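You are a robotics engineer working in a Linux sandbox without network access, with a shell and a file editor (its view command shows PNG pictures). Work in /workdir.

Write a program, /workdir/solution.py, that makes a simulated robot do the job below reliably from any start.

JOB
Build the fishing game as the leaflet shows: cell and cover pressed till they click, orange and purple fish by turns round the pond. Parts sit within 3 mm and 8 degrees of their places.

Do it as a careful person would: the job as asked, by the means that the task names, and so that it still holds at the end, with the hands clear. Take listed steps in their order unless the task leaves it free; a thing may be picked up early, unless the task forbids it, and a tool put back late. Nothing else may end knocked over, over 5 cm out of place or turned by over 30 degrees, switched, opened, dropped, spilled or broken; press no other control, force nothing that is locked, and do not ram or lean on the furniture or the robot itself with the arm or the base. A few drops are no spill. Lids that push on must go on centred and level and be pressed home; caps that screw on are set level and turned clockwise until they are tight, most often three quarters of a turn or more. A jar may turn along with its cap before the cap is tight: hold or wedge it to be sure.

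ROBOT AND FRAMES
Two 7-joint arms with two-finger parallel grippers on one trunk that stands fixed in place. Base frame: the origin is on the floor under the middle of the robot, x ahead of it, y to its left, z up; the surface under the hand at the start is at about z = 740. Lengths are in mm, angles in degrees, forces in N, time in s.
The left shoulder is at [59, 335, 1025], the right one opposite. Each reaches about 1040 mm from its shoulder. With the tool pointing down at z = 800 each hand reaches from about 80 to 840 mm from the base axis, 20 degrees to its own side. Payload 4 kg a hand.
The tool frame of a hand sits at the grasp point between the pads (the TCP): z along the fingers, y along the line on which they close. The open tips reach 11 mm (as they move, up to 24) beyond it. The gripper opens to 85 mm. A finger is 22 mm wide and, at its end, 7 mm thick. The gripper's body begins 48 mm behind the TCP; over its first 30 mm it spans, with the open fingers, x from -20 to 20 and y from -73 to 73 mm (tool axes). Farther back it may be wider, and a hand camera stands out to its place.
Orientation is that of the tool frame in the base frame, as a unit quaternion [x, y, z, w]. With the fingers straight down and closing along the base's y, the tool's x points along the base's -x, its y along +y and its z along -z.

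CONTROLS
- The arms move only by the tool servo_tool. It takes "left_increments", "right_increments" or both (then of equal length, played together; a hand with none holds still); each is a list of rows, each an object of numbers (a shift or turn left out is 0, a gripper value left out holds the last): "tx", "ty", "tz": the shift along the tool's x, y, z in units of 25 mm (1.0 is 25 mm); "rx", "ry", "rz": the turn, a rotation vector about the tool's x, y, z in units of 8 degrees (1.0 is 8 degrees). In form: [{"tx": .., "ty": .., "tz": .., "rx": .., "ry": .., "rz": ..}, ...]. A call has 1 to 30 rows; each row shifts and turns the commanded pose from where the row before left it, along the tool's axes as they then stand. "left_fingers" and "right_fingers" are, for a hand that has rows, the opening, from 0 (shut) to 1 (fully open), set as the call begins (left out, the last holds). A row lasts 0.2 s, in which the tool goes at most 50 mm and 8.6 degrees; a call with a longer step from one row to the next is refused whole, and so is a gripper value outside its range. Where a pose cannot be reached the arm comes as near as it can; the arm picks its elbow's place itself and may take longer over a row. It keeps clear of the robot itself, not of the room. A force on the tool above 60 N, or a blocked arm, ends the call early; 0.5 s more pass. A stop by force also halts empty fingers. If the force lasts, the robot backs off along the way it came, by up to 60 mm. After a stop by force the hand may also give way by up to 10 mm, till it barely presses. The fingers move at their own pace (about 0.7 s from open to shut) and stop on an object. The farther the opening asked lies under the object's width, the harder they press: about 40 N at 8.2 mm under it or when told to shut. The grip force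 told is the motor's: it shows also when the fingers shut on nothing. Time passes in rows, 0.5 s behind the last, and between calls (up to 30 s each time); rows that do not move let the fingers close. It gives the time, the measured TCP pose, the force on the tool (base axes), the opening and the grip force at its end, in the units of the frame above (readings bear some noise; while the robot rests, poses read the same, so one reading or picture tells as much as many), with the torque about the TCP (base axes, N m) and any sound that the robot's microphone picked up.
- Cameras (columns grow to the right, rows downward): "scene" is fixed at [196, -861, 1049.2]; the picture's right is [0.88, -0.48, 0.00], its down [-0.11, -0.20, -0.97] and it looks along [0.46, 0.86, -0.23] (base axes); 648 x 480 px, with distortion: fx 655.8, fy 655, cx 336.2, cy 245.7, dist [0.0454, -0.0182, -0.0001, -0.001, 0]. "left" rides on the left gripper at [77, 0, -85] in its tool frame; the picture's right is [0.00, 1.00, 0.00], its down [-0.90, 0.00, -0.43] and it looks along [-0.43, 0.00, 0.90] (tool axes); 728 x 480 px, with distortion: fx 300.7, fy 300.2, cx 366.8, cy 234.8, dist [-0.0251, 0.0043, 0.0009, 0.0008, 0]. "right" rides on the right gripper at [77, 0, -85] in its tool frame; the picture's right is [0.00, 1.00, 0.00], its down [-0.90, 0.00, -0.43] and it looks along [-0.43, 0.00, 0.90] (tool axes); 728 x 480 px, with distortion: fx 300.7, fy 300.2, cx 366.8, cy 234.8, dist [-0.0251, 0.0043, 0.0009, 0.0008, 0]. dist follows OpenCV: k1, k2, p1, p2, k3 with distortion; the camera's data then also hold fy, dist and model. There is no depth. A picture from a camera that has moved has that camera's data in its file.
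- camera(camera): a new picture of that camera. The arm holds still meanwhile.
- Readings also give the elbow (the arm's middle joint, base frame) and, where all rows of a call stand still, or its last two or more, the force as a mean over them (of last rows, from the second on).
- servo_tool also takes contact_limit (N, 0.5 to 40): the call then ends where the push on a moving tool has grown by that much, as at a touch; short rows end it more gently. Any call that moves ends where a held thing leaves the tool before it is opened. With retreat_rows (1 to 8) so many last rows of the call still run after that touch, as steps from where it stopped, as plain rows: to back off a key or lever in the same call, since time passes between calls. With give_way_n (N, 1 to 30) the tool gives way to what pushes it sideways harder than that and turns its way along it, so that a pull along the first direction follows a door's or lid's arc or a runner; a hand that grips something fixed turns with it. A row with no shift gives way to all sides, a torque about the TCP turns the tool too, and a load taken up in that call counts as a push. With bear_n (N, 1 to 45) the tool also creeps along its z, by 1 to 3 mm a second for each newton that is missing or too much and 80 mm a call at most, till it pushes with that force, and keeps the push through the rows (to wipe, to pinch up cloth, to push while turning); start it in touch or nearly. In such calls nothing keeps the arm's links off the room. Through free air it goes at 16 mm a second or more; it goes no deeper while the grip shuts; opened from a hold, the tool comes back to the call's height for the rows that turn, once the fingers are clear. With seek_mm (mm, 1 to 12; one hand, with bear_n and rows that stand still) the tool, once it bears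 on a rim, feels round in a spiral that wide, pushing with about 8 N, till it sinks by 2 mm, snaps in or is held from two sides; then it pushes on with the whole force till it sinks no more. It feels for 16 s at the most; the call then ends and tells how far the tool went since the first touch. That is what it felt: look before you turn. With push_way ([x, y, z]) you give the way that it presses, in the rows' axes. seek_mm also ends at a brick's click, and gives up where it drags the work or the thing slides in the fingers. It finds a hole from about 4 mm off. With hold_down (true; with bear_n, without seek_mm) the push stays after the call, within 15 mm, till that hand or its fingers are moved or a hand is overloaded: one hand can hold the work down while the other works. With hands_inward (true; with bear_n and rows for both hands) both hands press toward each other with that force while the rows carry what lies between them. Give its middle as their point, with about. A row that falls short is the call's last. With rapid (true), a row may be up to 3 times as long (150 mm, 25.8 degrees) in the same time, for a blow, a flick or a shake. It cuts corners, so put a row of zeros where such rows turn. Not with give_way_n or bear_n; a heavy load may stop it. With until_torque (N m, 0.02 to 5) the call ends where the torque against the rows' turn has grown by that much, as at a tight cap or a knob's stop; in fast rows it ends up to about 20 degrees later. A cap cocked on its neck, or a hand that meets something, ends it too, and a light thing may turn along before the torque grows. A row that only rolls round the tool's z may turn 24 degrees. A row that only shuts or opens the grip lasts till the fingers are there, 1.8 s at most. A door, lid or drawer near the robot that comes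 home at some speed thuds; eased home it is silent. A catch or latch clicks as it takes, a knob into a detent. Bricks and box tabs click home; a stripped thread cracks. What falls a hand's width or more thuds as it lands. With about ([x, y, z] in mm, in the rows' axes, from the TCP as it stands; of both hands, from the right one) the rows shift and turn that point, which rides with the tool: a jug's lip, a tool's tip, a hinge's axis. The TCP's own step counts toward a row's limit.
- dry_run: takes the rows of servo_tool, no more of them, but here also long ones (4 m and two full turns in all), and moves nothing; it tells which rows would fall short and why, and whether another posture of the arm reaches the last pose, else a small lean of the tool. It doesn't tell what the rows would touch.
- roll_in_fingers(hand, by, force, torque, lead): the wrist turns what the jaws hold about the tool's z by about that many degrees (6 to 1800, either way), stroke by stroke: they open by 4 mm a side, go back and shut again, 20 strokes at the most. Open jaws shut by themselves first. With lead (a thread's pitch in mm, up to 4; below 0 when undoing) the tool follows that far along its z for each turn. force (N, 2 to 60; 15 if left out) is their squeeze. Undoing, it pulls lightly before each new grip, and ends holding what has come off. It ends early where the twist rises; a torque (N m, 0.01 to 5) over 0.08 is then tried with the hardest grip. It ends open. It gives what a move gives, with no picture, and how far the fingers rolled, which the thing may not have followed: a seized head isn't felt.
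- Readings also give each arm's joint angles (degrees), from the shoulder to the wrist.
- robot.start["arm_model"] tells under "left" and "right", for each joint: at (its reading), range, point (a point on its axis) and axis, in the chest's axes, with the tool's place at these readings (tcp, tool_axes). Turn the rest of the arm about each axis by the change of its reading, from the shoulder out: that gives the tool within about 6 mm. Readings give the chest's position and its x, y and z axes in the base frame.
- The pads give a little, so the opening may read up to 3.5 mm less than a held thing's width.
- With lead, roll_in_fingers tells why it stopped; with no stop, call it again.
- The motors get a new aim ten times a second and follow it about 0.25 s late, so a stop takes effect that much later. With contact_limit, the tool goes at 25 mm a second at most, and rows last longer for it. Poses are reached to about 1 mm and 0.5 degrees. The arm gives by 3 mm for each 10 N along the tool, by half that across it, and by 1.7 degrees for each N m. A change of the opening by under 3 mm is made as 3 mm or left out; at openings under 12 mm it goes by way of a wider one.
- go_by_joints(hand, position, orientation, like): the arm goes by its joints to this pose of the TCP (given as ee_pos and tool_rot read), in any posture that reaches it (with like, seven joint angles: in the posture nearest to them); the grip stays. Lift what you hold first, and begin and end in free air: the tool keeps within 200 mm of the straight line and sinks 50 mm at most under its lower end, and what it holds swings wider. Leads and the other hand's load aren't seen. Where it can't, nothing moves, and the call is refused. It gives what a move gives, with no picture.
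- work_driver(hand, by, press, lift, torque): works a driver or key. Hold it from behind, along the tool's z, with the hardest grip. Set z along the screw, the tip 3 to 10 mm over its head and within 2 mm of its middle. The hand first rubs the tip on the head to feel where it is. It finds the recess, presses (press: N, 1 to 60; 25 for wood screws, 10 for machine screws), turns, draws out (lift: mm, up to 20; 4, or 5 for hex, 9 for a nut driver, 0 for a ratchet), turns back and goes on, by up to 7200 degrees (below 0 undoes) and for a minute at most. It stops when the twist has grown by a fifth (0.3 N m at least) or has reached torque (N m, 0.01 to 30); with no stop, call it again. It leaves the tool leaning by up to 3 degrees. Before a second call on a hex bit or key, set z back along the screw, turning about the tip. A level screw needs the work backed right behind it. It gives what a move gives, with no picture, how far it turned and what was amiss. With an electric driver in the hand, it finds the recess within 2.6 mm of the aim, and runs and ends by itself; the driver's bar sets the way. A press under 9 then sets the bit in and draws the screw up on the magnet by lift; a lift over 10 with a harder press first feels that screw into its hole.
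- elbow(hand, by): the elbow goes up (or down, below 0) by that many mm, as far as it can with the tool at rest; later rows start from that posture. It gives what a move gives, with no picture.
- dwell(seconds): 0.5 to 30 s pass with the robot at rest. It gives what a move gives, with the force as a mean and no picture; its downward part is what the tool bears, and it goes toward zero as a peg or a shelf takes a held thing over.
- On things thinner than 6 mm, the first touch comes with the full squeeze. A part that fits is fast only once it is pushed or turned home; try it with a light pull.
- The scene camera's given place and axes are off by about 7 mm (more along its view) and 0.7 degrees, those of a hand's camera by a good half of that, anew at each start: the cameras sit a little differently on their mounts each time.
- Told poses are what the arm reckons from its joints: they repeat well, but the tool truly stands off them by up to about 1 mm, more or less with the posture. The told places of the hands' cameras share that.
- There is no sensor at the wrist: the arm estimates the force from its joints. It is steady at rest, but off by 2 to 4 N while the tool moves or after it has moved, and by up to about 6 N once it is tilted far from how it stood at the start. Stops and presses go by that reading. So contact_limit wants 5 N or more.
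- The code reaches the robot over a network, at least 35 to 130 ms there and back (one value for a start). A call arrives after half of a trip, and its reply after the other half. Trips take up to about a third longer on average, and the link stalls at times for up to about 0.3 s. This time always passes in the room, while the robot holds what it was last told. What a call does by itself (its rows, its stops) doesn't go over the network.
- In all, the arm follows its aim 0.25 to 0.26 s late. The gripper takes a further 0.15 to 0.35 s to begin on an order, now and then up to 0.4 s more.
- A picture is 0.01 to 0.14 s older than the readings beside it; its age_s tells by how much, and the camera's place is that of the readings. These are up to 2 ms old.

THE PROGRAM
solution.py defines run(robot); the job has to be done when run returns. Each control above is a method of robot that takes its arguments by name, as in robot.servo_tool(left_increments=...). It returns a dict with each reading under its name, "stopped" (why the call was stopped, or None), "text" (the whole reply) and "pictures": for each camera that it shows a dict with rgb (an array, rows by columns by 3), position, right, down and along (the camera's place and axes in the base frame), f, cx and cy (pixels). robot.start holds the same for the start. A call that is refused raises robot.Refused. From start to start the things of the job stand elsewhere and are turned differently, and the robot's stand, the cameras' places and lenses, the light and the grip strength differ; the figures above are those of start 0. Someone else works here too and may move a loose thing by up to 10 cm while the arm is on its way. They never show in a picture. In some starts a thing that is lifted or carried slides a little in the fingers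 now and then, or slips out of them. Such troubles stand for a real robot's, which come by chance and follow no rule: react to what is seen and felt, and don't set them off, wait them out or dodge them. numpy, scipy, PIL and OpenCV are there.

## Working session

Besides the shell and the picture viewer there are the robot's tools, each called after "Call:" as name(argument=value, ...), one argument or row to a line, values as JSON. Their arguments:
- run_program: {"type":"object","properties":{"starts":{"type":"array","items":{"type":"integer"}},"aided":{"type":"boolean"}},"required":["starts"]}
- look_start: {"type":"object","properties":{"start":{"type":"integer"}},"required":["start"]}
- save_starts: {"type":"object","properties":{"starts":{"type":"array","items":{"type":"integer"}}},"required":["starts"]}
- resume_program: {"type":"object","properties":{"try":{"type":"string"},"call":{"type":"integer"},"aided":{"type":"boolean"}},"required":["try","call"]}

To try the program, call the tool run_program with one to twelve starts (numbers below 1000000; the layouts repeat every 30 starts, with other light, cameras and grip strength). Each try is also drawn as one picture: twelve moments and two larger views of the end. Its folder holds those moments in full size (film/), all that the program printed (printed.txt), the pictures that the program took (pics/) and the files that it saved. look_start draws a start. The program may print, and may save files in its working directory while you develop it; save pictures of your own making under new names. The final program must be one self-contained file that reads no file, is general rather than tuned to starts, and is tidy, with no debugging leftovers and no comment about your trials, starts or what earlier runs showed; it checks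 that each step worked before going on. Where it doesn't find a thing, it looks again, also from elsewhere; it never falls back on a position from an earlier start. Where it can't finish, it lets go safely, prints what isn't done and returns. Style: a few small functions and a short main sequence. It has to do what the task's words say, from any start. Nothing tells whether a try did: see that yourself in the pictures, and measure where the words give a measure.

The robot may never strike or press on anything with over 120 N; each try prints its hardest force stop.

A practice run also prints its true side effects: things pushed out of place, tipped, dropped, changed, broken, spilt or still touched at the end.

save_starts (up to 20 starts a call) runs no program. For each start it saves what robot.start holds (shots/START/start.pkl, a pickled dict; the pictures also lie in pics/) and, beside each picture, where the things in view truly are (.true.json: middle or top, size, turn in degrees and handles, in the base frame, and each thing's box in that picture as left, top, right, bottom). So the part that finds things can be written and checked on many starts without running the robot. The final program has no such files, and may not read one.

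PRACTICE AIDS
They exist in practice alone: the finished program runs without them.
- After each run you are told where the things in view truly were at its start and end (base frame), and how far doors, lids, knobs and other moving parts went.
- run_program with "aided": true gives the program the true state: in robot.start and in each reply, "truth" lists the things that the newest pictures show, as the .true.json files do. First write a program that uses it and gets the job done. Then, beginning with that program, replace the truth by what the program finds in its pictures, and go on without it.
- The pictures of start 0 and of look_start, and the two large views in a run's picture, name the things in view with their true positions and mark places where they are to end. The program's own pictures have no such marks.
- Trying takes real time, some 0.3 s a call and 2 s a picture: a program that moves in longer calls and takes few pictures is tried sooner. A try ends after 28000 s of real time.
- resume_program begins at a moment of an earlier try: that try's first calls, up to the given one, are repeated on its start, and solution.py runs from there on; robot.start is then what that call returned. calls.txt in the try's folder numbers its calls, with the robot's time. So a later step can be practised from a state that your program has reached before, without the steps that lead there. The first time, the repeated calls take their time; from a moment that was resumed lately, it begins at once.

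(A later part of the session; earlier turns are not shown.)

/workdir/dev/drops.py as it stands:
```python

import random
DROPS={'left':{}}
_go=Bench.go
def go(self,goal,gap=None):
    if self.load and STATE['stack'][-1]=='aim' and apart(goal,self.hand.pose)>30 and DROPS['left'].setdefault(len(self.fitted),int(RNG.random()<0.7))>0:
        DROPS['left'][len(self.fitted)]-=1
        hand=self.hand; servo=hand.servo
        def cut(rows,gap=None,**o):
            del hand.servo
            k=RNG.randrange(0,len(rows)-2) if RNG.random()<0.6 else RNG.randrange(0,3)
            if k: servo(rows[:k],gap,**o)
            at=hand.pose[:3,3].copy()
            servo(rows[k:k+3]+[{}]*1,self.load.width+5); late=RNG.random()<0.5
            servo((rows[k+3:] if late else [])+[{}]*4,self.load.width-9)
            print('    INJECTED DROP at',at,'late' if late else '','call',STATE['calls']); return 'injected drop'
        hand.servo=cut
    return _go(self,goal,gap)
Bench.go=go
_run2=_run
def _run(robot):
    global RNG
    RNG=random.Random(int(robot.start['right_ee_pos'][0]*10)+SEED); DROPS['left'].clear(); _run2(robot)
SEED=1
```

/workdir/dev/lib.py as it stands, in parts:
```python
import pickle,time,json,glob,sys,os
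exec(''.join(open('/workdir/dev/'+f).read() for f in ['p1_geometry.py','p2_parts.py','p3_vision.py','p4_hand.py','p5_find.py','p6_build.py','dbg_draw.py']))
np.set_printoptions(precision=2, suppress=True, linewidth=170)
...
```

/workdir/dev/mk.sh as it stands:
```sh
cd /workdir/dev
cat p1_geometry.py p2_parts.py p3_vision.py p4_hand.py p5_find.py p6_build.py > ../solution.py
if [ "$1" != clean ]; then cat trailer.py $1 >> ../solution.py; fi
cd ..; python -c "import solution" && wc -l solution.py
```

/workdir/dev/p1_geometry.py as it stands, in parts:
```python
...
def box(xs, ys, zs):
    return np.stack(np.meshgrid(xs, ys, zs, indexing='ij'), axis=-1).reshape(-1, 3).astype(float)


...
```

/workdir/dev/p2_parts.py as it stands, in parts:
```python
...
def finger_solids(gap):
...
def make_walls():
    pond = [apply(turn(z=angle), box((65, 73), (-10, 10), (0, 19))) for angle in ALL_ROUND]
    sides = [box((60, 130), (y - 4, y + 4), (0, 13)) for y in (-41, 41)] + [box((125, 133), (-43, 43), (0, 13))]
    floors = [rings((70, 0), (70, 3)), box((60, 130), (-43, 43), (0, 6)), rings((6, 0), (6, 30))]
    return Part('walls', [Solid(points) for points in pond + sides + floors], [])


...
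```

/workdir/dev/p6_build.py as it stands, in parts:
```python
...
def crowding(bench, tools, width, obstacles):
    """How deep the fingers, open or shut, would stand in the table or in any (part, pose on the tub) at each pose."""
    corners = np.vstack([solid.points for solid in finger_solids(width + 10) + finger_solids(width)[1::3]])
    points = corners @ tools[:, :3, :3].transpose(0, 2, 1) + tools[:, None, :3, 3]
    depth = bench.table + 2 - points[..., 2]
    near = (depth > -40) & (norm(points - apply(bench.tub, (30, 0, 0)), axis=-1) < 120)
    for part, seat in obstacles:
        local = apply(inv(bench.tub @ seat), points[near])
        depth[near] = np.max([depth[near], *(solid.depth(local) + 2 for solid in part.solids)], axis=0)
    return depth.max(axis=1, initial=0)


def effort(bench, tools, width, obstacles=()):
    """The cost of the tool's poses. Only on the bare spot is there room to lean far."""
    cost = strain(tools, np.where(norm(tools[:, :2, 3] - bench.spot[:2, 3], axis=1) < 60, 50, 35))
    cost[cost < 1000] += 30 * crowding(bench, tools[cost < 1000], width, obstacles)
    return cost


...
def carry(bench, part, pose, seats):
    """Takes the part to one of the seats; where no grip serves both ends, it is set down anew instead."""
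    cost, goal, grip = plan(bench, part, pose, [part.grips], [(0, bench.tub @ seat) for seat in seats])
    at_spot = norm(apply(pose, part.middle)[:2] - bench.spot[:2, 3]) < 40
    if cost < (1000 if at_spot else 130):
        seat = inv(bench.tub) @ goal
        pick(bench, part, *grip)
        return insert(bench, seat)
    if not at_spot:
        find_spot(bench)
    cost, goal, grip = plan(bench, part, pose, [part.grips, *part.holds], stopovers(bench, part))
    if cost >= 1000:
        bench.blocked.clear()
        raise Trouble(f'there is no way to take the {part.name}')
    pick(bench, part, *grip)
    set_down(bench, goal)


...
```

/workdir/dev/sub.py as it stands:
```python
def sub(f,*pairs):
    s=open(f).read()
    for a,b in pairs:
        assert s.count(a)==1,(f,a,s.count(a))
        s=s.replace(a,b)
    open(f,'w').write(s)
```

```bash
cd /workdir/dev; grep -h "plan cost" ../runs/01[45]*/log.txt | awk '{print int($3/10)*10}' | sort -n | uniq -c | tr '\n' ';'; python - <<'E'
from sub import sub
sub('p2_parts.py',
("box((65, 73), (-10, 10), (0, 19))","box((63.5, 70.5), (-10, 10), (0, 19.2))"),
("[box((60, 130), (y - 4, y + 4), (0, 13)) for y in (-41, 41)] + [box((125, 133), (-43, 43), (0, 13))]",
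 "[box((60, 130), ys, (0, 13.3)) for ys in ((-43, -36), (36, 43))] + [box((123, 130), (-43, 43), (0, 13.3))]"))
sub('p6_build.py',
("""    corners = np.vstack([solid.points for solid in finger_solids(width + 10) + finger_solids(width)[1::3]])
""","""    tips = [solid for gap in (width, width + 5) for solid in finger_solids(gap)[1::3]]
    corners = np.vstack([solid.points for solid in finger_solids(width + 10) + tips])
"""),
("30 * crowding(bench, tools[cost < 1000], width, obstacles)","15 * crowding(bench, tools[cost < 1000], width, obstacles).clip(0, 5) ** 2"),
("(1000 if at_spot else 130)","(1000 if at_spot else 100)"))
E
echo; python t21.py
```

```text
     74 0;     21 10;     21 20;      7 30;     16 40;     19 50;
cell end wall 7.2 | direct 201 w=14 lean 25 tips [136.35 -10.     5.19] | via 103 w=50 lean 0 tips [144.2 -10.    4. ] 1.1s
cell end wall 10 | direct 144 w=14 lean 25 tips [139.15 -10.     5.19] | via 103 w=50 lean 0 tips [147. -10.   4.] 1.0s
cell end wall 14 | direct 122 w=14 lean 20 tips [143.32 -10.     5.12] | via 103 w=50 lean 0 tips [144. -10.   4.] 0.9s
cell end wall 18 | direct 58 w=14 lean 20 tips [147.32 -10.     5.12] | via 103 w=50 lean 0 tips [148. -10.   4.] 0.8s
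cell end wall 22 | direct 11 w=14 lean 10 tips [151.65 -10.     5.03] | via 103 w=50 lean 0 tips [145. -10.   4.] 0.8s
cell side corner | direct 281 w=14 lean 0 tips [90.  50.2  5. ] | via 165 w=50 lean 15 tips [90.   57.03  4.79] 1.2s
cell pond | direct 300 w=14 lean 25 tips [-78.35   0.     5.19] | via 102 w=50 lean 0 tips [-84.5   0.    4. ] 1.0s
cell in pond | direct 309 w=14 lean 35 tips [-55.15  -0.     7.36] | via 301 w=50 lean 35 tips [-46.94  -0.     9.39] 1.2s
cell in seat | direct 0 w=14 lean 0 tips [117.05   2.    15.7 ] | via 100 w=14 lean 0 tips [117.05   2.    15.7 ] 1.0s
cell free | direct 3 w=14 lean 0 tips [230.   0.   5.] | via 100 w=50 lean 0 tips [230.   7.   4.] 0.5s
motor in seat | direct 5 w=24.5 lean 0 tips [ 94.85 -24.7   17.2 ] | via 103 w=24.5 lean 0 tips [ 94.85 -24.7   17.2 ] 0.1s
motor wall | direct 22 w=24.5 lean 6 tips [140.     0.    11.64] | via 120 w=24.5 lean 6 tips [140.     0.    11.64] 0.1s
gear seat | direct 0 w=10 lean 0 tips [78.58  1.96 25.2 ] | via 100 w=10 lean 0 tips [78.58  1.96 25.2 ] 1.7s
gear wall | direct 3 w=10 lean 0 tips [144.99   0.21   8.7 ] | via 103 w=10 lean 0 tips [144.99  -0.21   8.7 ] 1.5s
gear over wall | direct none | via 527 w=24.5 lean 25 tips [142.03   0.43   8.73] 0.4s
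cover seat | direct 0 w=58.7 lean 0 tips [100.6  -0.   25.5] | via 100 w=58.7 lean 0 tips [100.6  25.   23. ] 0.1s
cover wall | direct 335 w=58.7 lean 0 tips [162.   -0.   11.5] | via 233 w=58.7 lean 5 tips [162.    24.78  11.51] 0.1s
fish seat | direct 2 w=23.5 lean 0 tips [44.   0.  21.3] | via 101 w=23.5 lean 0 tips [44.   0.  21.3] 0.9s
fish wall | direct none | via 382 w=31 lean 0 tips [-82.5  -0.5   7. ] 0.2s
fish nose | direct none | via 384 w=23.5 lean 0 tips [-84.  -0.   7.] 0.2s
fish on disc | direct none | via 559 w=23.5 lean 30 tips [20.75  6.78 27.44] 0.2s
```

```bash
cd /workdir/dev; sh mk.sh drops.py; rm -rf ../runs/*/pics
```

```text
1239 solution.py
```

Call:
run_program(
  starts=[5,13,6,12,9,11],
  aided=true,
)

```text
start 5: the program ran to its end; ended at 968 s after 529 calls; force stops 0; side effects: none; picture: runs/017_start5/film.png
truly, at the start (base frame, mm): game tub middle [582.0, -134.0, 755.0], turned -74.0 degrees; game motor middle [668.0, -285.0, 748.0], turned -5.0 degrees; drive gear middle [611.0, -286.0, 747.0], turned -117.0 degrees; pond disc middle [601.0, 130.0, 754.0], turned -103.0 degrees; orange fish middle [730.0, 140.0, 759.0], turned -140.0 degrees; purple fish middle [730.0, 8.0, 759.0], turned -115.0 degrees; orange fish middle [730.0, 96.0, 759.0], turned -90.0 degrees; purple fish middle [730.0, -36.0, 759.0], turned -65.0 degrees; orange fish middle [730.0, 52.0, 759.0], turned -40.0 degrees; purple fish middle [730.0, -80.0, 759.0], turned -15.0 degrees; red cell middle [572.0, -433.0, 747.0], turned -105.0 degrees; motor cover middle [686.0, -353.0, 750.0], turned -98.0 degrees; black lever middle [575.0, 289.0, 763.0], turned -90.0 degrees; white plunger middle [575.0, 340.0, 757.0], turned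 90.0 degrees; labelled cover middle [675.0, 315.0, 754.0], turned -90.0 degrees
truly, at the end (base frame, mm): game tub middle [584.0, -133.0, 755.0], turned -74.0 degrees; game motor middle [589.0, -199.0, 754.0], turned 16.0 degrees; drive gear middle [598.0, -180.0, 759.0], turned -107.0 degrees; pond disc middle [576.0, -104.0, 766.0], turned -76.0 degrees; orange fish middle [534.0, -92.0, 761.0], turned -109.0 degrees; purple fish middle [566.0, -61.0, 761.0], turned -161.0 degrees; orange fish middle [587.0, -147.0, 761.0], turned 14.0 degrees; purple fish middle [545.0, -136.0, 761.0], turned -47.0 degrees; orange fish middle [608.0, -74.0, 761.0], turned 135.0 degrees; purple fish middle [619.0, -117.0, 761.0], turned 75.0 degrees; motor cover middle [603.0, -201.0, 760.0], turned -74.0 degrees; fishing game leaflet middle [893.0, -50.0, 873.0], turned -94.0 degrees; white plunger middle [575.0, 340.0, 757.0], turned 90.0 degrees; black lever middle [575.0, 289.0, 763.0], turned -90.0 degrees; open housing middle [615.0, 480.0, 754.0], turned -90.0 degrees
Trying again: the fingers did not close on the cell.
EVAL ok mot 0.7/0/0 gea 0.5/0/0 cel 0.2/-1/0 dis 0.3/-2/0 cov 0.5/0/0 ora 1.8/-5/0 pur 2.5/3/0 ora 1.0/-2/0 pur 0.2/-3/0 ora 2.3/-1/0 pur 2.3/-1/0

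start 13: the program ran to its end; ended at 1287 s after 668 calls; force stops 0; side effects: none; picture: runs/017_start13/film.png
truly, at the start (base frame, mm): game tub middle [576.0, -116.0, 755.0], turned -98.0 degrees; game motor middle [541.0, -283.0, 748.0], turned 8.0 degrees; drive gear middle [468.0, -268.0, 747.0], turned -112.0 degrees; pond disc middle [530.0, 124.0, 754.0], turned -108.0 degrees; orange fish middle [730.0, 140.0, 759.0], turned -140.0 degrees; purple fish middle [730.0, 8.0, 759.0], turned -115.0 degrees; orange fish middle [730.0, 96.0, 759.0], turned -90.0 degrees; purple fish middle [730.0, -36.0, 759.0], turned -65.0 degrees; orange fish middle [730.0, 52.0, 759.0], turned -40.0 degrees; purple fish middle [730.0, -80.0, 759.0], turned -15.0 degrees; red cell middle [621.0, -437.0, 747.0], turned -82.0 degrees; motor cover middle [673.0, -304.0, 750.0], turned -74.0 degrees; black lever middle [575.0, 289.0, 763.0], turned -90.0 degrees; white plunger middle [575.0, 340.0, 757.0], turned 90.0 degrees; labelled cover middle [675.0, 315.0, 754.0], turned -90.0 degrees; open housing middle [615.0, 480.0, 754.0], turned -90.0 degrees
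truly, at the end (base frame, mm): game tub middle [576.0, -116.0, 755.0], turned -98.0 degrees; drive gear middle [570.0, -165.0, 759.0], turned -135.0 degrees; pond disc middle [580.0, -86.0, 766.0], turned -98.0 degrees; orange fish middle [575.0, -130.0, 761.0], turned -6.0 degrees; purple fish middle [586.0, -42.0, 761.0], turned 172.0 degrees; orange fish middle [546.0, -59.0, 761.0], turned -129.0 degrees; purple fish middle [539.0, -102.0, 761.0], turned -69.0 degrees; orange fish middle [621.0, -70.0, 761.0], turned 111.0 degrees; purple fish middle [615.0, -114.0, 761.0], turned 54.0 degrees; motor cover middle [567.0, -186.0, 760.0], turned -98.0 degrees; fishing game leaflet middle [888.0, -39.0, 873.0], turned -86.0 degrees; white plunger middle [575.0, 340.0, 757.0], turned 90.0 degrees; black lever middle [575.0, 289.0, 763.0], turned -90.0 degrees; open housing middle [615.0, 480.0, 754.0], turned -90.0 degrees
Trying again: the fingers did not get down to the orange fish.
Trying again: the fingers did not get down to the orange fish.
EVAL ok mot 1.2/0/0 gea 0.9/0/0 cel 1.2/0/0 dis 0.3/0/0 cov 0.8/0/0 ora 1.0/2/0 pur 0.8/0/0 ora 0.5/-1/0 pur 0.9/-1/0 ora 0.2/-1/0 pur 0.6/2/0

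start 6: the program ran to its end; ended at 2498 s after 1408 calls; force stops 0; side effects: none; picture: runs/017_start6/film.png
truly, at the start (base frame, mm): game tub middle [584.0, -86.0, 755.0], turned -90.0 degrees; game motor middle [630.0, -325.0, 748.0], turned 8.0 degrees; drive gear middle [559.0, -381.0, 747.0], turned -66.0 degrees; pond disc middle [562.0, 124.0, 754.0], turned -106.0 degrees; orange fish middle [730.0, 140.0, 759.0], turned -140.0 degrees; purple fish middle [730.0, 8.0, 759.0], turned -115.0 degrees; orange fish middle [730.0, 96.0, 759.0], turned -90.0 degrees; purple fish middle [730.0, -36.0, 759.0], turned -65.0 degrees; orange fish middle [730.0, 52.0, 759.0], turned -40.0 degrees; purple fish middle [730.0, -80.0, 759.0], turned -15.0 degrees; red cell middle [637.0, -407.0, 747.0], turned -102.0 degrees; motor cover middle [689.0, -251.0, 750.0], turned -81.0 degrees; black lever middle [575.0, 289.0, 763.0], turned -90.0 degrees; white plunger middle [575.0, 340.0, 757.0], turned 90.0 degrees; labelled cover middle [675.0, 315.0, 754.0], turned -90.0 degrees
truly, at the end (base frame, mm): game tub middle [585.0, -86.0, 755.0], turned -90.0 degrees; game motor middle [571.0, -150.0, 754.0], turned 0.0 degrees; drive gear middle [585.0, -135.0, 759.0], turned -66.0 degrees; pond disc middle [585.0, -56.0, 766.0], turned -90.0 degrees; orange fish middle [547.0, -34.0, 761.0], turned -119.0 degrees; purple fish middle [585.0, -12.0, 761.0], turned -180.0 degrees; orange fish middle [585.0, -100.0, 761.0], turned -1.0 degrees; purple fish middle [610.0, -62.0, 773.0], turned -62.0 degrees; orange fish middle [624.0, -34.0, 761.0], turned 121.0 degrees; purple fish middle [548.0, -78.0, 761.0], turned -59.0 degrees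; red cell middle [586.0, -173.0, 754.0], turned 89.0 degrees; motor cover middle [584.0, -157.0, 760.0], turned -90.0 degrees; fishing game leaflet middle [887.0, -132.0, 873.0], turned -86.0 degrees; white plunger middle [575.0, 340.0, 757.0], turned 90.0 degrees; black lever middle [575.0, 289.0, 763.0], turned -90.0 degrees; open housing middle [615.0, 480.0, 754.0], turned -90.0 degrees
Trying again: the fingers did not close on the orange fish.
Trying again: the fingers did not get down to the orange fish.
Trying again: the orange fish does not go into its seat.
Trying again: the orange fish does not go into its seat.
Trying again: stopped in row 13 (right hand): the held thing left the tool; the commanded pose is now the measured one.
Trying again: stopped in row 6 (right hand): the held thing left the tool; the commanded pose is now the measured one.
Trying again: the orange fish does not go into its seat.
Trying again: the orange fish does not go into its seat.
Trying again: the orange fish does not go into its seat.
Trying again: the orange fish does not go into its seat.
Trying again: the orange fish does not go into its seat.
Trying again: the fingers did not get down to the orange fish.
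Trying again: the fingers did not get down to the orange fish.
Trying again: the fingers did not get down to the orange fish.
Trying again: the fingers did not get down to the orange fish.
Trying again: the fingers did not get down to the orange fish.
Trying again: the fingers did not get down to the orange fish.
Trying again: the fingers did not get down to the orange fish.
Trying again: the fingers did not get down to the orange fish.
Trying again: the fingers did not get down to the orange fish.
Trying again: the fingers did not get down to the orange fish.
Trying again: the purple fish is nowhere to be seen.
Trying again: the purple fish is nowhere to be seen.
Trying again: the purple fish is nowhere to be seen.
Trying again: the purple fish is nowhere to be seen.
Trying again: the purple fish is nowhere to be seen.
Trying again: the purple fish is nowhere to be seen.
Trying again: the purple fish is nowhere to be seen.
Trying again: the purple fish is nowhere to be seen.
Trying again: the purple fish is nowhere to be seen.
Trying again: the purple fish is nowhere to be seen.
Trying again: the purple fish is nowhere to be seen.
Trying again: the purple fish is nowhere to be seen.
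Trying again: the purple fish is nowhere to be seen.
Trying again: the purple fish is nowhere to be seen.
Trying again: the purple fish is nowhere to be seen.
Trying again: the purple fish is nowhere to be seen.
Stopped: the purple fish is nowhere to be seen. Not fitted: purple fish.
EVAL FAIL mot 0.9/0/0 gea 0.0/0/0 cel 1.0/-1/0 dis 0.0/0/0 cov 1.1/0/0 ora 0.1/1/0 pur 0.0/0/0 ora 0.0/-1/0 BAD pur 23.9/-122/0 ora 0.9/1/0 pur 1.1/1/

start 12: the program ran to its end; ended at 1154 s after 592 calls; force stops 0; side effects: none; picture: runs/017_start12/film.png
truly, at the start (base frame, mm): game tub middle [600.0, -121.0, 755.0], turned -88.0 degrees; game motor middle [577.0, -287.0, 748.0], turned -10.0 degrees; drive gear middle [469.0, -321.0, 747.0], turned -106.0 degrees; pond disc middle [595.0, 116.0, 754.0], turned -114.0 degrees; orange fish middle [730.0, 140.0, 759.0], turned -140.0 degrees; purple fish middle [730.0, 8.0, 759.0], turned -115.0 degrees; orange fish middle [730.0, 96.0, 759.0], turned -90.0 degrees; purple fish middle [730.0, -36.0, 759.0], turned -65.0 degrees; orange fish middle [730.0, 52.0, 759.0], turned -40.0 degrees; purple fish middle [730.0, -80.0, 759.0], turned -15.0 degrees; red cell middle [651.0, -415.0, 747.0], turned -50.0 degrees; motor cover middle [668.0, -307.0, 750.0], turned -102.0 degrees; black lever middle [575.0, 289.0, 763.0], turned -90.0 degrees; white plunger middle [575.0, 340.0, 757.0], turned 90.0 degrees; labelled cover middle [675.0, 315.0, 754.0], turned -90.0 degrees; open housing middle [615.0, 480.0, 754.0], turned -90.0 degrees
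truly, at the end (base frame, mm): game tub middle [600.0, -121.0, 755.0], turned -88.0 degrees; drive gear middle [601.0, -170.0, 759.0], turned -108.0 degrees; pond disc middle [599.0, -91.0, 766.0], turned -88.0 degrees; orange fish middle [560.0, -71.0, 761.0], turned -118.0 degrees; purple fish middle [562.0, -115.0, 761.0], turned -60.0 degrees; orange fish middle [601.0, -135.0, 761.0], turned 3.0 degrees; purple fish middle [638.0, -112.0, 761.0], turned 61.0 degrees; orange fish middle [637.0, -68.0, 761.0], turned 123.0 degrees; purple fish middle [597.0, -47.0, 761.0], turned -179.0 degrees; motor cover middle [602.0, -192.0, 760.0], turned -88.0 degrees; fishing game leaflet middle [899.0, -70.0, 873.0], turned -82.0 degrees; white plunger middle [575.0, 340.0, 757.0], turned 90.0 degrees; black lever middle [575.0, 289.0, 763.0], turned -90.0 degrees; open housing middle [615.0, 480.0, 754.0], turned -90.0 degrees; labelled cover middle [675.0, 315.0, 754.0], turned -90.0 degrees
Trying again: the fingers did not get down to the orange fish.
Trying again: the fingers did not close on the purple fish.
Trying again: the fingers did not get down to the purple fish.
Trying again: the purple fish did not come along.
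Trying again: the fingers did not get down to the purple fish.
EVAL ok mot 0.6/0/0 gea 0.7/0/0 cel 0.1/0/0 dis 0.1/0/0 cov 0.6/0/0 ora 0.6/0/0 pur 0.8/-2/0 ora 0.5/1/0 pur 0.4/-1/0 ora 0.8/1/0 pur 0.4/-1/0

start 9: the program ran to its end; ended at 1634 s after 847 calls; force stops 0; side effects: none; picture: runs/017_start9/film.png
truly, at the start (base frame, mm): game tub middle [591.0, -142.0, 755.0], turned -87.0 degrees; game motor middle [567.0, -285.0, 748.0], turned -20.0 degrees; drive gear middle [450.0, -261.0, 747.0], turned -89.0 degrees; pond disc middle [514.0, 78.0, 754.0], turned -57.0 degrees; orange fish middle [730.0, 140.0, 759.0], turned -140.0 degrees; purple fish middle [730.0, 8.0, 759.0], turned -115.0 degrees; orange fish middle [730.0, 96.0, 759.0], turned -90.0 degrees; purple fish middle [730.0, -36.0, 759.0], turned -65.0 degrees; orange fish middle [730.0, 52.0, 759.0], turned -40.0 degrees; purple fish middle [730.0, -80.0, 759.0], turned -15.0 degrees; red cell middle [475.0, -314.0, 747.0], turned -107.0 degrees; motor cover middle [678.0, -302.0, 750.0], turned -88.0 degrees; black lever middle [575.0, 289.0, 763.0], turned -90.0 degrees; white plunger middle [575.0, 340.0, 757.0], turned 90.0 degrees; labelled cover middle [675.0, 315.0, 754.0], turned -90.0 degrees; open housing middle [615.0, 480.0, 754.0], turned -90.0 degrees
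truly, at the end (base frame, mm): game tub middle [592.0, -142.0, 755.0], turned -86.0 degrees; game motor middle [582.0, -207.0, 754.0], turned 4.0 degrees; drive gear middle [595.0, -191.0, 759.0], turned -109.0 degrees; pond disc middle [590.0, -112.0, 766.0], turned -82.0 degrees; orange fish middle [625.0, -85.0, 761.0], turned 126.0 degrees; purple fish middle [585.0, -72.0, 768.0], turned -131.0 degrees; orange fish middle [550.0, -96.0, 761.0], turned -111.0 degrees; purple fish middle [556.0, -139.0, 761.0], turned -53.0 degrees; orange fish middle [597.0, -156.0, 761.0], turned 10.0 degrees; purple fish middle [631.0, -128.0, 761.0], turned 69.0 degrees; motor cover middle [597.0, -213.0, 760.0], turned -86.0 degrees; fishing game leaflet middle [869.0, -186.0, 873.0], turned -93.0 degrees; white plunger middle [575.0, 340.0, 757.0], turned 90.0 degrees; black lever middle [575.0, 289.0, 763.0], turned -90.0 degrees; open housing middle [615.0, 480.0, 754.0], turned -90.0 degrees; labelled cover middle [675.0, 315.0, 754.0], turned -90.0 degrees
Trying again: the purple fish is nowhere to be seen.
Trying again: the purple fish is nowhere to be seen.
Trying again: the purple fish is nowhere to be seen.
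Trying again: the purple fish is nowhere to be seen.
Trying again: the purple fish is nowhere to be seen.
Trying again: the purple fish is nowhere to be seen.
Trying again: the purple fish is nowhere to be seen.
Trying again: the purple fish is no longer where it was.
Trying again: the purple fish is no longer where it was.
Trying again: the purple fish is nowhere to be seen.
Trying again: the purple fish is nowhere to be seen.
Trying again: the purple fish is nowhere to be seen.
Trying again: the fingers did not close on the purple fish.
Trying again: the purple fish is nowhere to be seen.
Trying again: the purple fish is nowhere to be seen.
Stopped: the purple fish is nowhere to be seen. Not fitted: purple fish.
EVAL FAIL mot 1.0/0/0 gea 0.4/0/0 cel 1.0/0/0 dis 0.1/4/0 cov 0.6/0/0 BAD ora 2.8/2/0 BAD pur 8.2/45/84 BAD ora 3.2/5/0 BAD pur 3.5/3/0 BAD ora 4.0/6/

start 11: the program ran to its end; ended at 587 s after 299 calls; force stops 0; side effects: none; picture: runs/017_start11/film.png
truly, at the start (base frame, mm): game tub middle [572.0, -116.0, 755.0], turned -122.0 degrees; game motor middle [547.0, -284.0, 748.0], turned 20.0 degrees; drive gear middle [600.0, -358.0, 747.0], turned -56.0 degrees; pond disc middle [548.0, 125.0, 754.0], turned -76.0 degrees; orange fish middle [730.0, 140.0, 759.0], turned -140.0 degrees; purple fish middle [730.0, 8.0, 759.0], turned -115.0 degrees; orange fish middle [730.0, 96.0, 759.0], turned -90.0 degrees; purple fish middle [730.0, -36.0, 759.0], turned -65.0 degrees; orange fish middle [730.0, 52.0, 759.0], turned -40.0 degrees; purple fish middle [730.0, -80.0, 759.0], turned -15.0 degrees; red cell middle [596.0, -429.0, 747.0], turned -82.0 degrees; motor cover middle [738.0, -338.0, 750.0], turned -124.0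 degrees; black lever middle [575.0, 289.0, 763.0], turned -90.0 degrees; white plunger middle [575.0, 340.0, 757.0], turned 90.0 degrees; labelled cover middle [675.0, 315.0, 754.0], turned -90.0 degrees
truly, at the end (base frame, mm): game tub middle [568.0, -127.0, 755.0], turned -116.0 degrees; game motor middle [528.0, -178.0, 754.0], turned -22.0 degrees; drive gear middle [408.0, -381.0, 752.0], turned 172.0 degrees; pond disc middle [548.0, 125.0, 754.0], turned -76.0 degrees; orange fish middle [730.0, 140.0, 759.0], turned -140.0 degrees; purple fish middle [730.0, 8.0, 759.0], turned -115.0 degrees; orange fish middle [730.0, 96.0, 759.0], turned -90.0 degrees; purple fish middle [730.0, -36.0, 759.0], turned -65.0 degrees; orange fish middle [730.0, 52.0, 759.0], turned -40.0 degrees; purple fish middle [730.0, -80.0, 759.0], turned -15.0 degrees; red cell middle [596.0, -429.0, 747.0], turned -82.0 degrees; motor cover middle [738.0, -338.0, 750.0], turned -124.0 degrees; fishing game leaflet middle [885.0, -37.0, 873.0], turned -94.0 degrees; white plunger middle [575.0, 340.0, 757.0], turned 90.0 degrees; black lever middle [575.0, 289.0, 763.0], turned -90.0 degrees; open housing middle [615.0, 480.0, 754.0], turned -90.0 degrees
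Trying again: the gear is no longer where it was.
Trying again: the fingers did not get down to the gear.
Trying again: the fingers did not get down to the gear.
Trying again: the fingers did not get down to the gear.
Trying again: the fingers did not get down to the gear.
Trying again: the tub has moved.
Stopped: a part does not go home. Not fitted: gear, cell, disc, cover, orange fish, orange fish, orange fish, purple fish, purple fish, purple fish.
EVAL FAIL mot 1.6/4/0 BAD gea 251.6/0/90 BAD cel 232.1/34/0 BAD dis 227.8/-20/0 BAD cov 249.5/-8/0 BAD ora 259.2/126/0 BAD pur 146.6/91/0 BAD ora 219.
```

```bash
cd /workdir; awk '/== gear/,0' runs/017_start11/log.txt | grep -v "track_tub\|spot\|empty_hand" | cut -c1-165 | head -90
```

```text
== gear t=93.0 call 42
    scan #15 [(0.81, 600, -357), (0.21, 787, -224), (0.16, 681, -80)]
    measure #17 gear q=0.67 [ 600.63 -358.12  740.5    18.79] truth-est [-0.63  0.12  0.2 ] yaw -75 tilt 0/0 
    plan cost 2 goal [ 545.74 -157.7   752.32 -121.82] tilt 0 width 10 leans 0 0
    pick #18 gear 0.00 moved [ 0.  0.  0.  0.  0. -0.] truth-est [ 62.37 -65.88   0.2 ] yaw 44 tilt 0/0
Trying again: the gear is no longer where it was.
    measure #20 gear q=0.05 [ 652.2  -411.12  754.39    8.4 ] truth-est [ 10.8  -12.88 -13.69] yaw -47 tilt 0/0 RUMMAGED
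    scan #21 [(0.72, 663, -423), (0.23, 787, -224), (0.19, 646, -142), (0.14, 680, -86)]
    measure #23 gear q=0.64 [ 663.8  -423.93  740.23   -0.58] truth-est [-0.8  -0.07  0.47] yaw -38 tilt 0/0 RUMMAGED
    plan cost 2 goal [ 545.74 -157.7   752.32 -121.82] tilt 0 width 10 leans 0 0
    pick #24 gear 0.58 moved [ 0.06 -0.04  0.01  0.    0.   -0.  ] truth-est [-0.76 -0.01  0.46] yaw 52 tilt 0/0
    picked: tool yaw -0 lean 0 gap 10.1
    INJECTED DROP at [ 570.8 -212.3  822.7]  call 72
Trying again: injected drop.
    measure #26 gear q=0.48 [ 557.01 -170.48  755.42    4.54] truth-est [-0.13 -0.1  -0.46] yaw 100 tilt 128/129 RUMMAGED
    plan cost 650 goal [ 407.5  -303.04  753.48   94.1 ] tilt 90 width 24 leans 24 20
    pick #28 gear 0.51 moved [-0.9   0.84 -0.76  1.98  0.62 -1.67] truth-est [-1.03 -1.02 -0.47] yaw 86 tilt 128/129
Trying again: the fingers did not get down to the gear.
    measure #30 gear q=0.53 [ 557.89 -169.94  755.72    1.  ] truth-est [-0.14 -0.99 -0.58] yaw 105 tilt 130/131 RUMMAGED
    plan cost 759 goal [ 405.34 -295.06  753.48   95.43] tilt 90 width 24 leans 35 10
    pick #32 gear 0.51 moved [-0.65 -1.19 -0.32 -1.76  0.56  1.61] truth-est [-0.57  0.13 -0.6 ] yaw 119 tilt 130/131
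Trying again: the fingers did not get down to the gear.
    measure #34 gear q=0.53 [ 558.08 -170.99  756.06    1.8 ] truth-est [-0.32  0.07 -0.94] yaw 104 tilt 130/131 RUMMAGED
    plan cost 740 goal [ 405.38 -297.05  753.48   95.11] tilt 90 width 24 leans 24 20
    pick #36 gear 0.51 moved [-0.38  0.85 -0.21  1.89  0.46 -1.68] truth-est [-0.58 -0.64 -0.95] yaw 94 tilt 130/131
Trying again: the fingers did not get down to the gear.
    measure #38 gear q=0.52 [ 558.43 -165.11  756.35    5.95] truth-est [-0.57 -0.36 -1.38] yaw 100 tilt 128/129 RUMMAGED
    plan cost 747 goal [ 413.   -379.1   753.48   81.78] tilt 90 width 24 leans 1 40
    pick #40 gear 0.68 moved [-0.1   0.1  -0.12  0.07  0.   -0.05] truth-est [-0.71 -0.47 -1.38] yaw 100 tilt 128/129
Trying again: the fingers did not get down to the gear.
    measure #42 gear q=0.53 [ 558.56 -164.44  755.75    5.66] truth-est [-0.69 -1.02 -0.79] yaw 100 tilt 128/129 RUMMAGED
    plan cost 750 goal [ 407.11 -386.92  753.48   82.65] tilt 90 width 24 leans 27 15
    pick #44 gear 0.58 moved [-0.17 -0.09  0.15 -1.28  0.3  -1.06] truth-est [-0.5  -0.98 -0.81] yaw -74 tilt 128/129
    picked: tool yaw 180 lean 27 gap 22.9
    in_fingers #45 0.13 moved [-0.24 -0.09  0.89  0.    0.   -0.  ] truth-est [-1.07 -2.11 -2.31] yaw -81 tilt 89/90
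    let go at [ 352.21    3.04   14.95  114.23   24.34 -113.66] F [-0.3, 0.3, 0.9]
    set_down done, call 140
    measure #47 gear q=0.44 [ 416.4  -378.1   752.89  -91.54] truth-est [-0.49 -0.28 -0.78] yaw 102 tilt 130/131 RUMMAGED
    scan #48 [(0.36, 526, -159), (0.24, 416, -377), (0.2, 787, -224)]
    scan #49 [(0.65, 521, -178), (0.24, 795, -108), (0.23, 763, 138), (0.17, 790, -232), (0.15, 816, 172), (0.15, 805, 29), (0.12, 811, 65)]
    measure #51 gear q=0.33 [ 518.5  -175.54  754.75    7.57] truth-est [-105.84 -201.8   -11.92] yaw 2 tilt 130/35 RUMMAGED
    scan #52 [(0.87, 581, -100)]
    measure #54 tub q=0.96 [ 581.28 -100.49  740.91 -116.1 ] truth-est [-0.08  0.44 -0.2 ] yaw 0 tilt 0/0 
Trying again: the tub has moved.
    measure #56 gear q=0.46 [ 416.61 -377.97  753.24  -91.91] truth-est [-0.68 -0.38 -1.11] yaw 102 tilt 130/131 RUMMAGED
    plan cost 434 goal [ 408.89 -373.08  753.48   82.65] tilt 90 width 24 leans 21 20
    pick #57 gear 0.48 moved [ 0.38 -0.89  0.45  0.24 -0.   -0.21] truth-est [ 0.4  -0.55 -1.11] yaw 76 tilt 130/131
    picked: tool yaw -66 lean 21 gap 23.9
    in_fingers #58 0.89 moved [-0.33  0.05 -0.94 -0.01  0.2  -0.02] truth-est [-0.17 -1.21  0.6 ] yaw 90 tilt 89/90
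    let go at [ 320.61  -34.37   11.12 -116.85  -19.46 -117.21] F [0.3, -0.6, 0.7]
    set_down done, call 176
    measure #60 gear q=0.55 [ 410.64 -373.83  752.18   82.66] truth-est [-0.83 -0.92 -0.17] yaw 89 tilt 90/90 RUMMAGED
    plan cost 385 goal [ 408.89 -373.08  753.48   82.65] tilt 90 width 24 leans 0 0
    pick #61 gear 0.58 moved [ 0.02  0.18 -0.32  0.94  0.01 -0.  ] truth-est [-0.8  -1.25 -0.19] yaw 88 tilt 90/90
    picked: tool yaw 84 lean 0 gap 23.9
    in_fingers #62 0.35 moved [-0.    0.12 -0.36 -0.    0.02  0.  ] truth-est [-0.32 -1.11  0.31] yaw 89 tilt 90/90
    let go at [ 320.67  -35.27   10.91 -116.57  -19.28 -116.93] F [1.2, 0.9, 1.0]
    set_down done, call 193
    measure #64 gear q=0.55 [ 410.75 -373.92  752.44   83.02] truth-est [ 0.02 -0.83 -0.46] yaw 89 tilt 90/90 RUMMAGED
    plan cost 388 goal [ 408.89 -373.08  753.48   82.65] tilt 90 width 24 leans 3 0
    pick #65 gear 0.57 moved [ 0.01  0.01  0.12 -0.17  0.01 -0.  ] truth-est [ 0.06 -0.72 -0.48] yaw 89 tilt 90/90
    picked: tool yaw 82 lean 3 gap 23.5
    in_fingers #66 0.39 moved [ 0.    0.16 -0.01  0.    0.02 -0.  ] truth-est [-0.19 -1.24  0.37] yaw 89 tilt 90/90
    let go at [ 320.46  -34.15   10.97 -117.33  -18.92 -117.28] F [0.2, 0.1, 1.3]
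    set_down done, call 210
    measure #68 gear q=0.56 [ 409.27 -373.32  752.34   82.29] truth-est [-0.42 -0.44 -0.34] yaw 90 tilt 90/90 RUMMAGED
    plan cost 387 goal [ 408.89 -373.08  753.48   82.65] tilt 90 width 24 leans 3 0
    pick #69 gear 0.63 moved [ 0.03 -0.13 -0.06  0.23  0.01 -0.  ] truth-est [-0.59 -0.47 -0.36] yaw 89 tilt 90/90
    picked: tool yaw 83 lean 3 gap 23.5
    in_fingers #70 0.36 moved [-0.01  0.09  0.67 -0.    0.    0.  ] truth-est [-0.03 -0.44 -0.75] yaw 89 tilt 90/90
    let go at [ 320.68  -34.8    11.57 -117.31  -19.15 -117.07] F [-0.6, 0.0, 1.3]
    set_down done, call 227
    measure #72 gear q=0.56 [ 409.43 -373.87  752.38   82.27] truth-est [-0.58 -0.89 -0.39] yaw 90 tilt 90/90 RUMMAGED
    plan cost 387 goal [ 408.89 -373.08  753.48   82.65] tilt 90 width 24 leans 2 0
    pick #73 gear 0.59 moved [ 0.02 -0.02  0.15 -0.17  0.01 -0.  ] truth-est [-0.56 -0.74 -0.41] yaw 90 tilt 90/90
    picked: tool yaw 82 lean 2 gap 23.5
    in_fingers #74 0.36 moved [ 0.    0.12 -0.37 -0.   -0.   -0.  ] truth-est [-0.45 -0.52  0.2 ] yaw 90 tilt 90/90
    let go at [ 320.19  -34.47   10.91 -116.96  -19.63 -117.46] F [-0.8, 0.1, 1.3]
    set_down done, call 244
    measure #76 gear q=0.48 [ 409.25 -372.62  752.33   83.12] truth-est [-0.49 -1.13 -0.32] yaw 90 tilt 90/90 RUMMAGED
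    plan cost 387 goal [ 408.89 -373.08  753.48   82.65] tilt 90 width 24 leans 2 0
    pick #77 gear 0.60 moved [ 0.01  0.25 -0.14  0.27  0.01 -0.  ] truth-est [-0.29 -1.29 -0.34] yaw 90 tilt 90/90
    picked: tool yaw 84 lean 2 gap 23.5
    in_fingers #78 0.37 moved [ 0.    0.14  0.06 -0.   -0.    0.  ] truth-est [-0.48 -1.48  0.36] yaw 89 tilt 90/90
    let go at [ 320.49  -35.54   11.05 -117.1   -19.28 -117.25] F [-0.2, 0.3, 0.9]
    set_down done, call 261
    measure #80 gear q=0.51 [ 409.22 -373.58  752.46   82.13] truth-est [-0.35 -1.18 -0.43] yaw 90 tilt 90/90 RUMMAGED
    plan cost 386 goal [ 408.89 -373.08  753.48   82.65] tilt 90 width 24 leans 2 0
    pick #81 gear 0.63 moved [ 0.03  0.36 -0.06  0.93 -0.02 -0.  ] truth-est [-0.1  -1.28 -0.45] yaw 89 tilt 90/90
    picked: tool yaw 83 lean 2 gap 23.5
```

```bash
cd /workdir/dev; wc -l p*.py trailer.py drops.py; cat mk.sh; ls /workdir/runs | tail -20; df -h /workdir | tail -1
```

```text
  112 p1_geometry.py
  151 p2_parts.py
  178 p3_vision.py
  123 p4_hand.py
  155 p5_find.py
  401 p6_build.py
   95 trailer.py
   24 drops.py
 1239 total
cd /workdir/dev
cat p1_geometry.py p2_parts.py p3_vision.py p4_hand.py p5_find.py p6_build.py > ../solution.py
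if [ "$1" != clean ]; then cat trailer.py $1 >> ../solution.py; fi
cd ..; python -c "import solution" && wc -l solution.py
014_start19
014_start20
015_start21
015_start22
015_start23
015_start25
015_start26
015_start27
015_start28
015_start29
016_start13
016_start5
016_start7
016_start8
017_start11
017_start12
017_start13
017_start5
017_start6
017_start9
/dev/vda        252G  4.6G   77G   6% /
```

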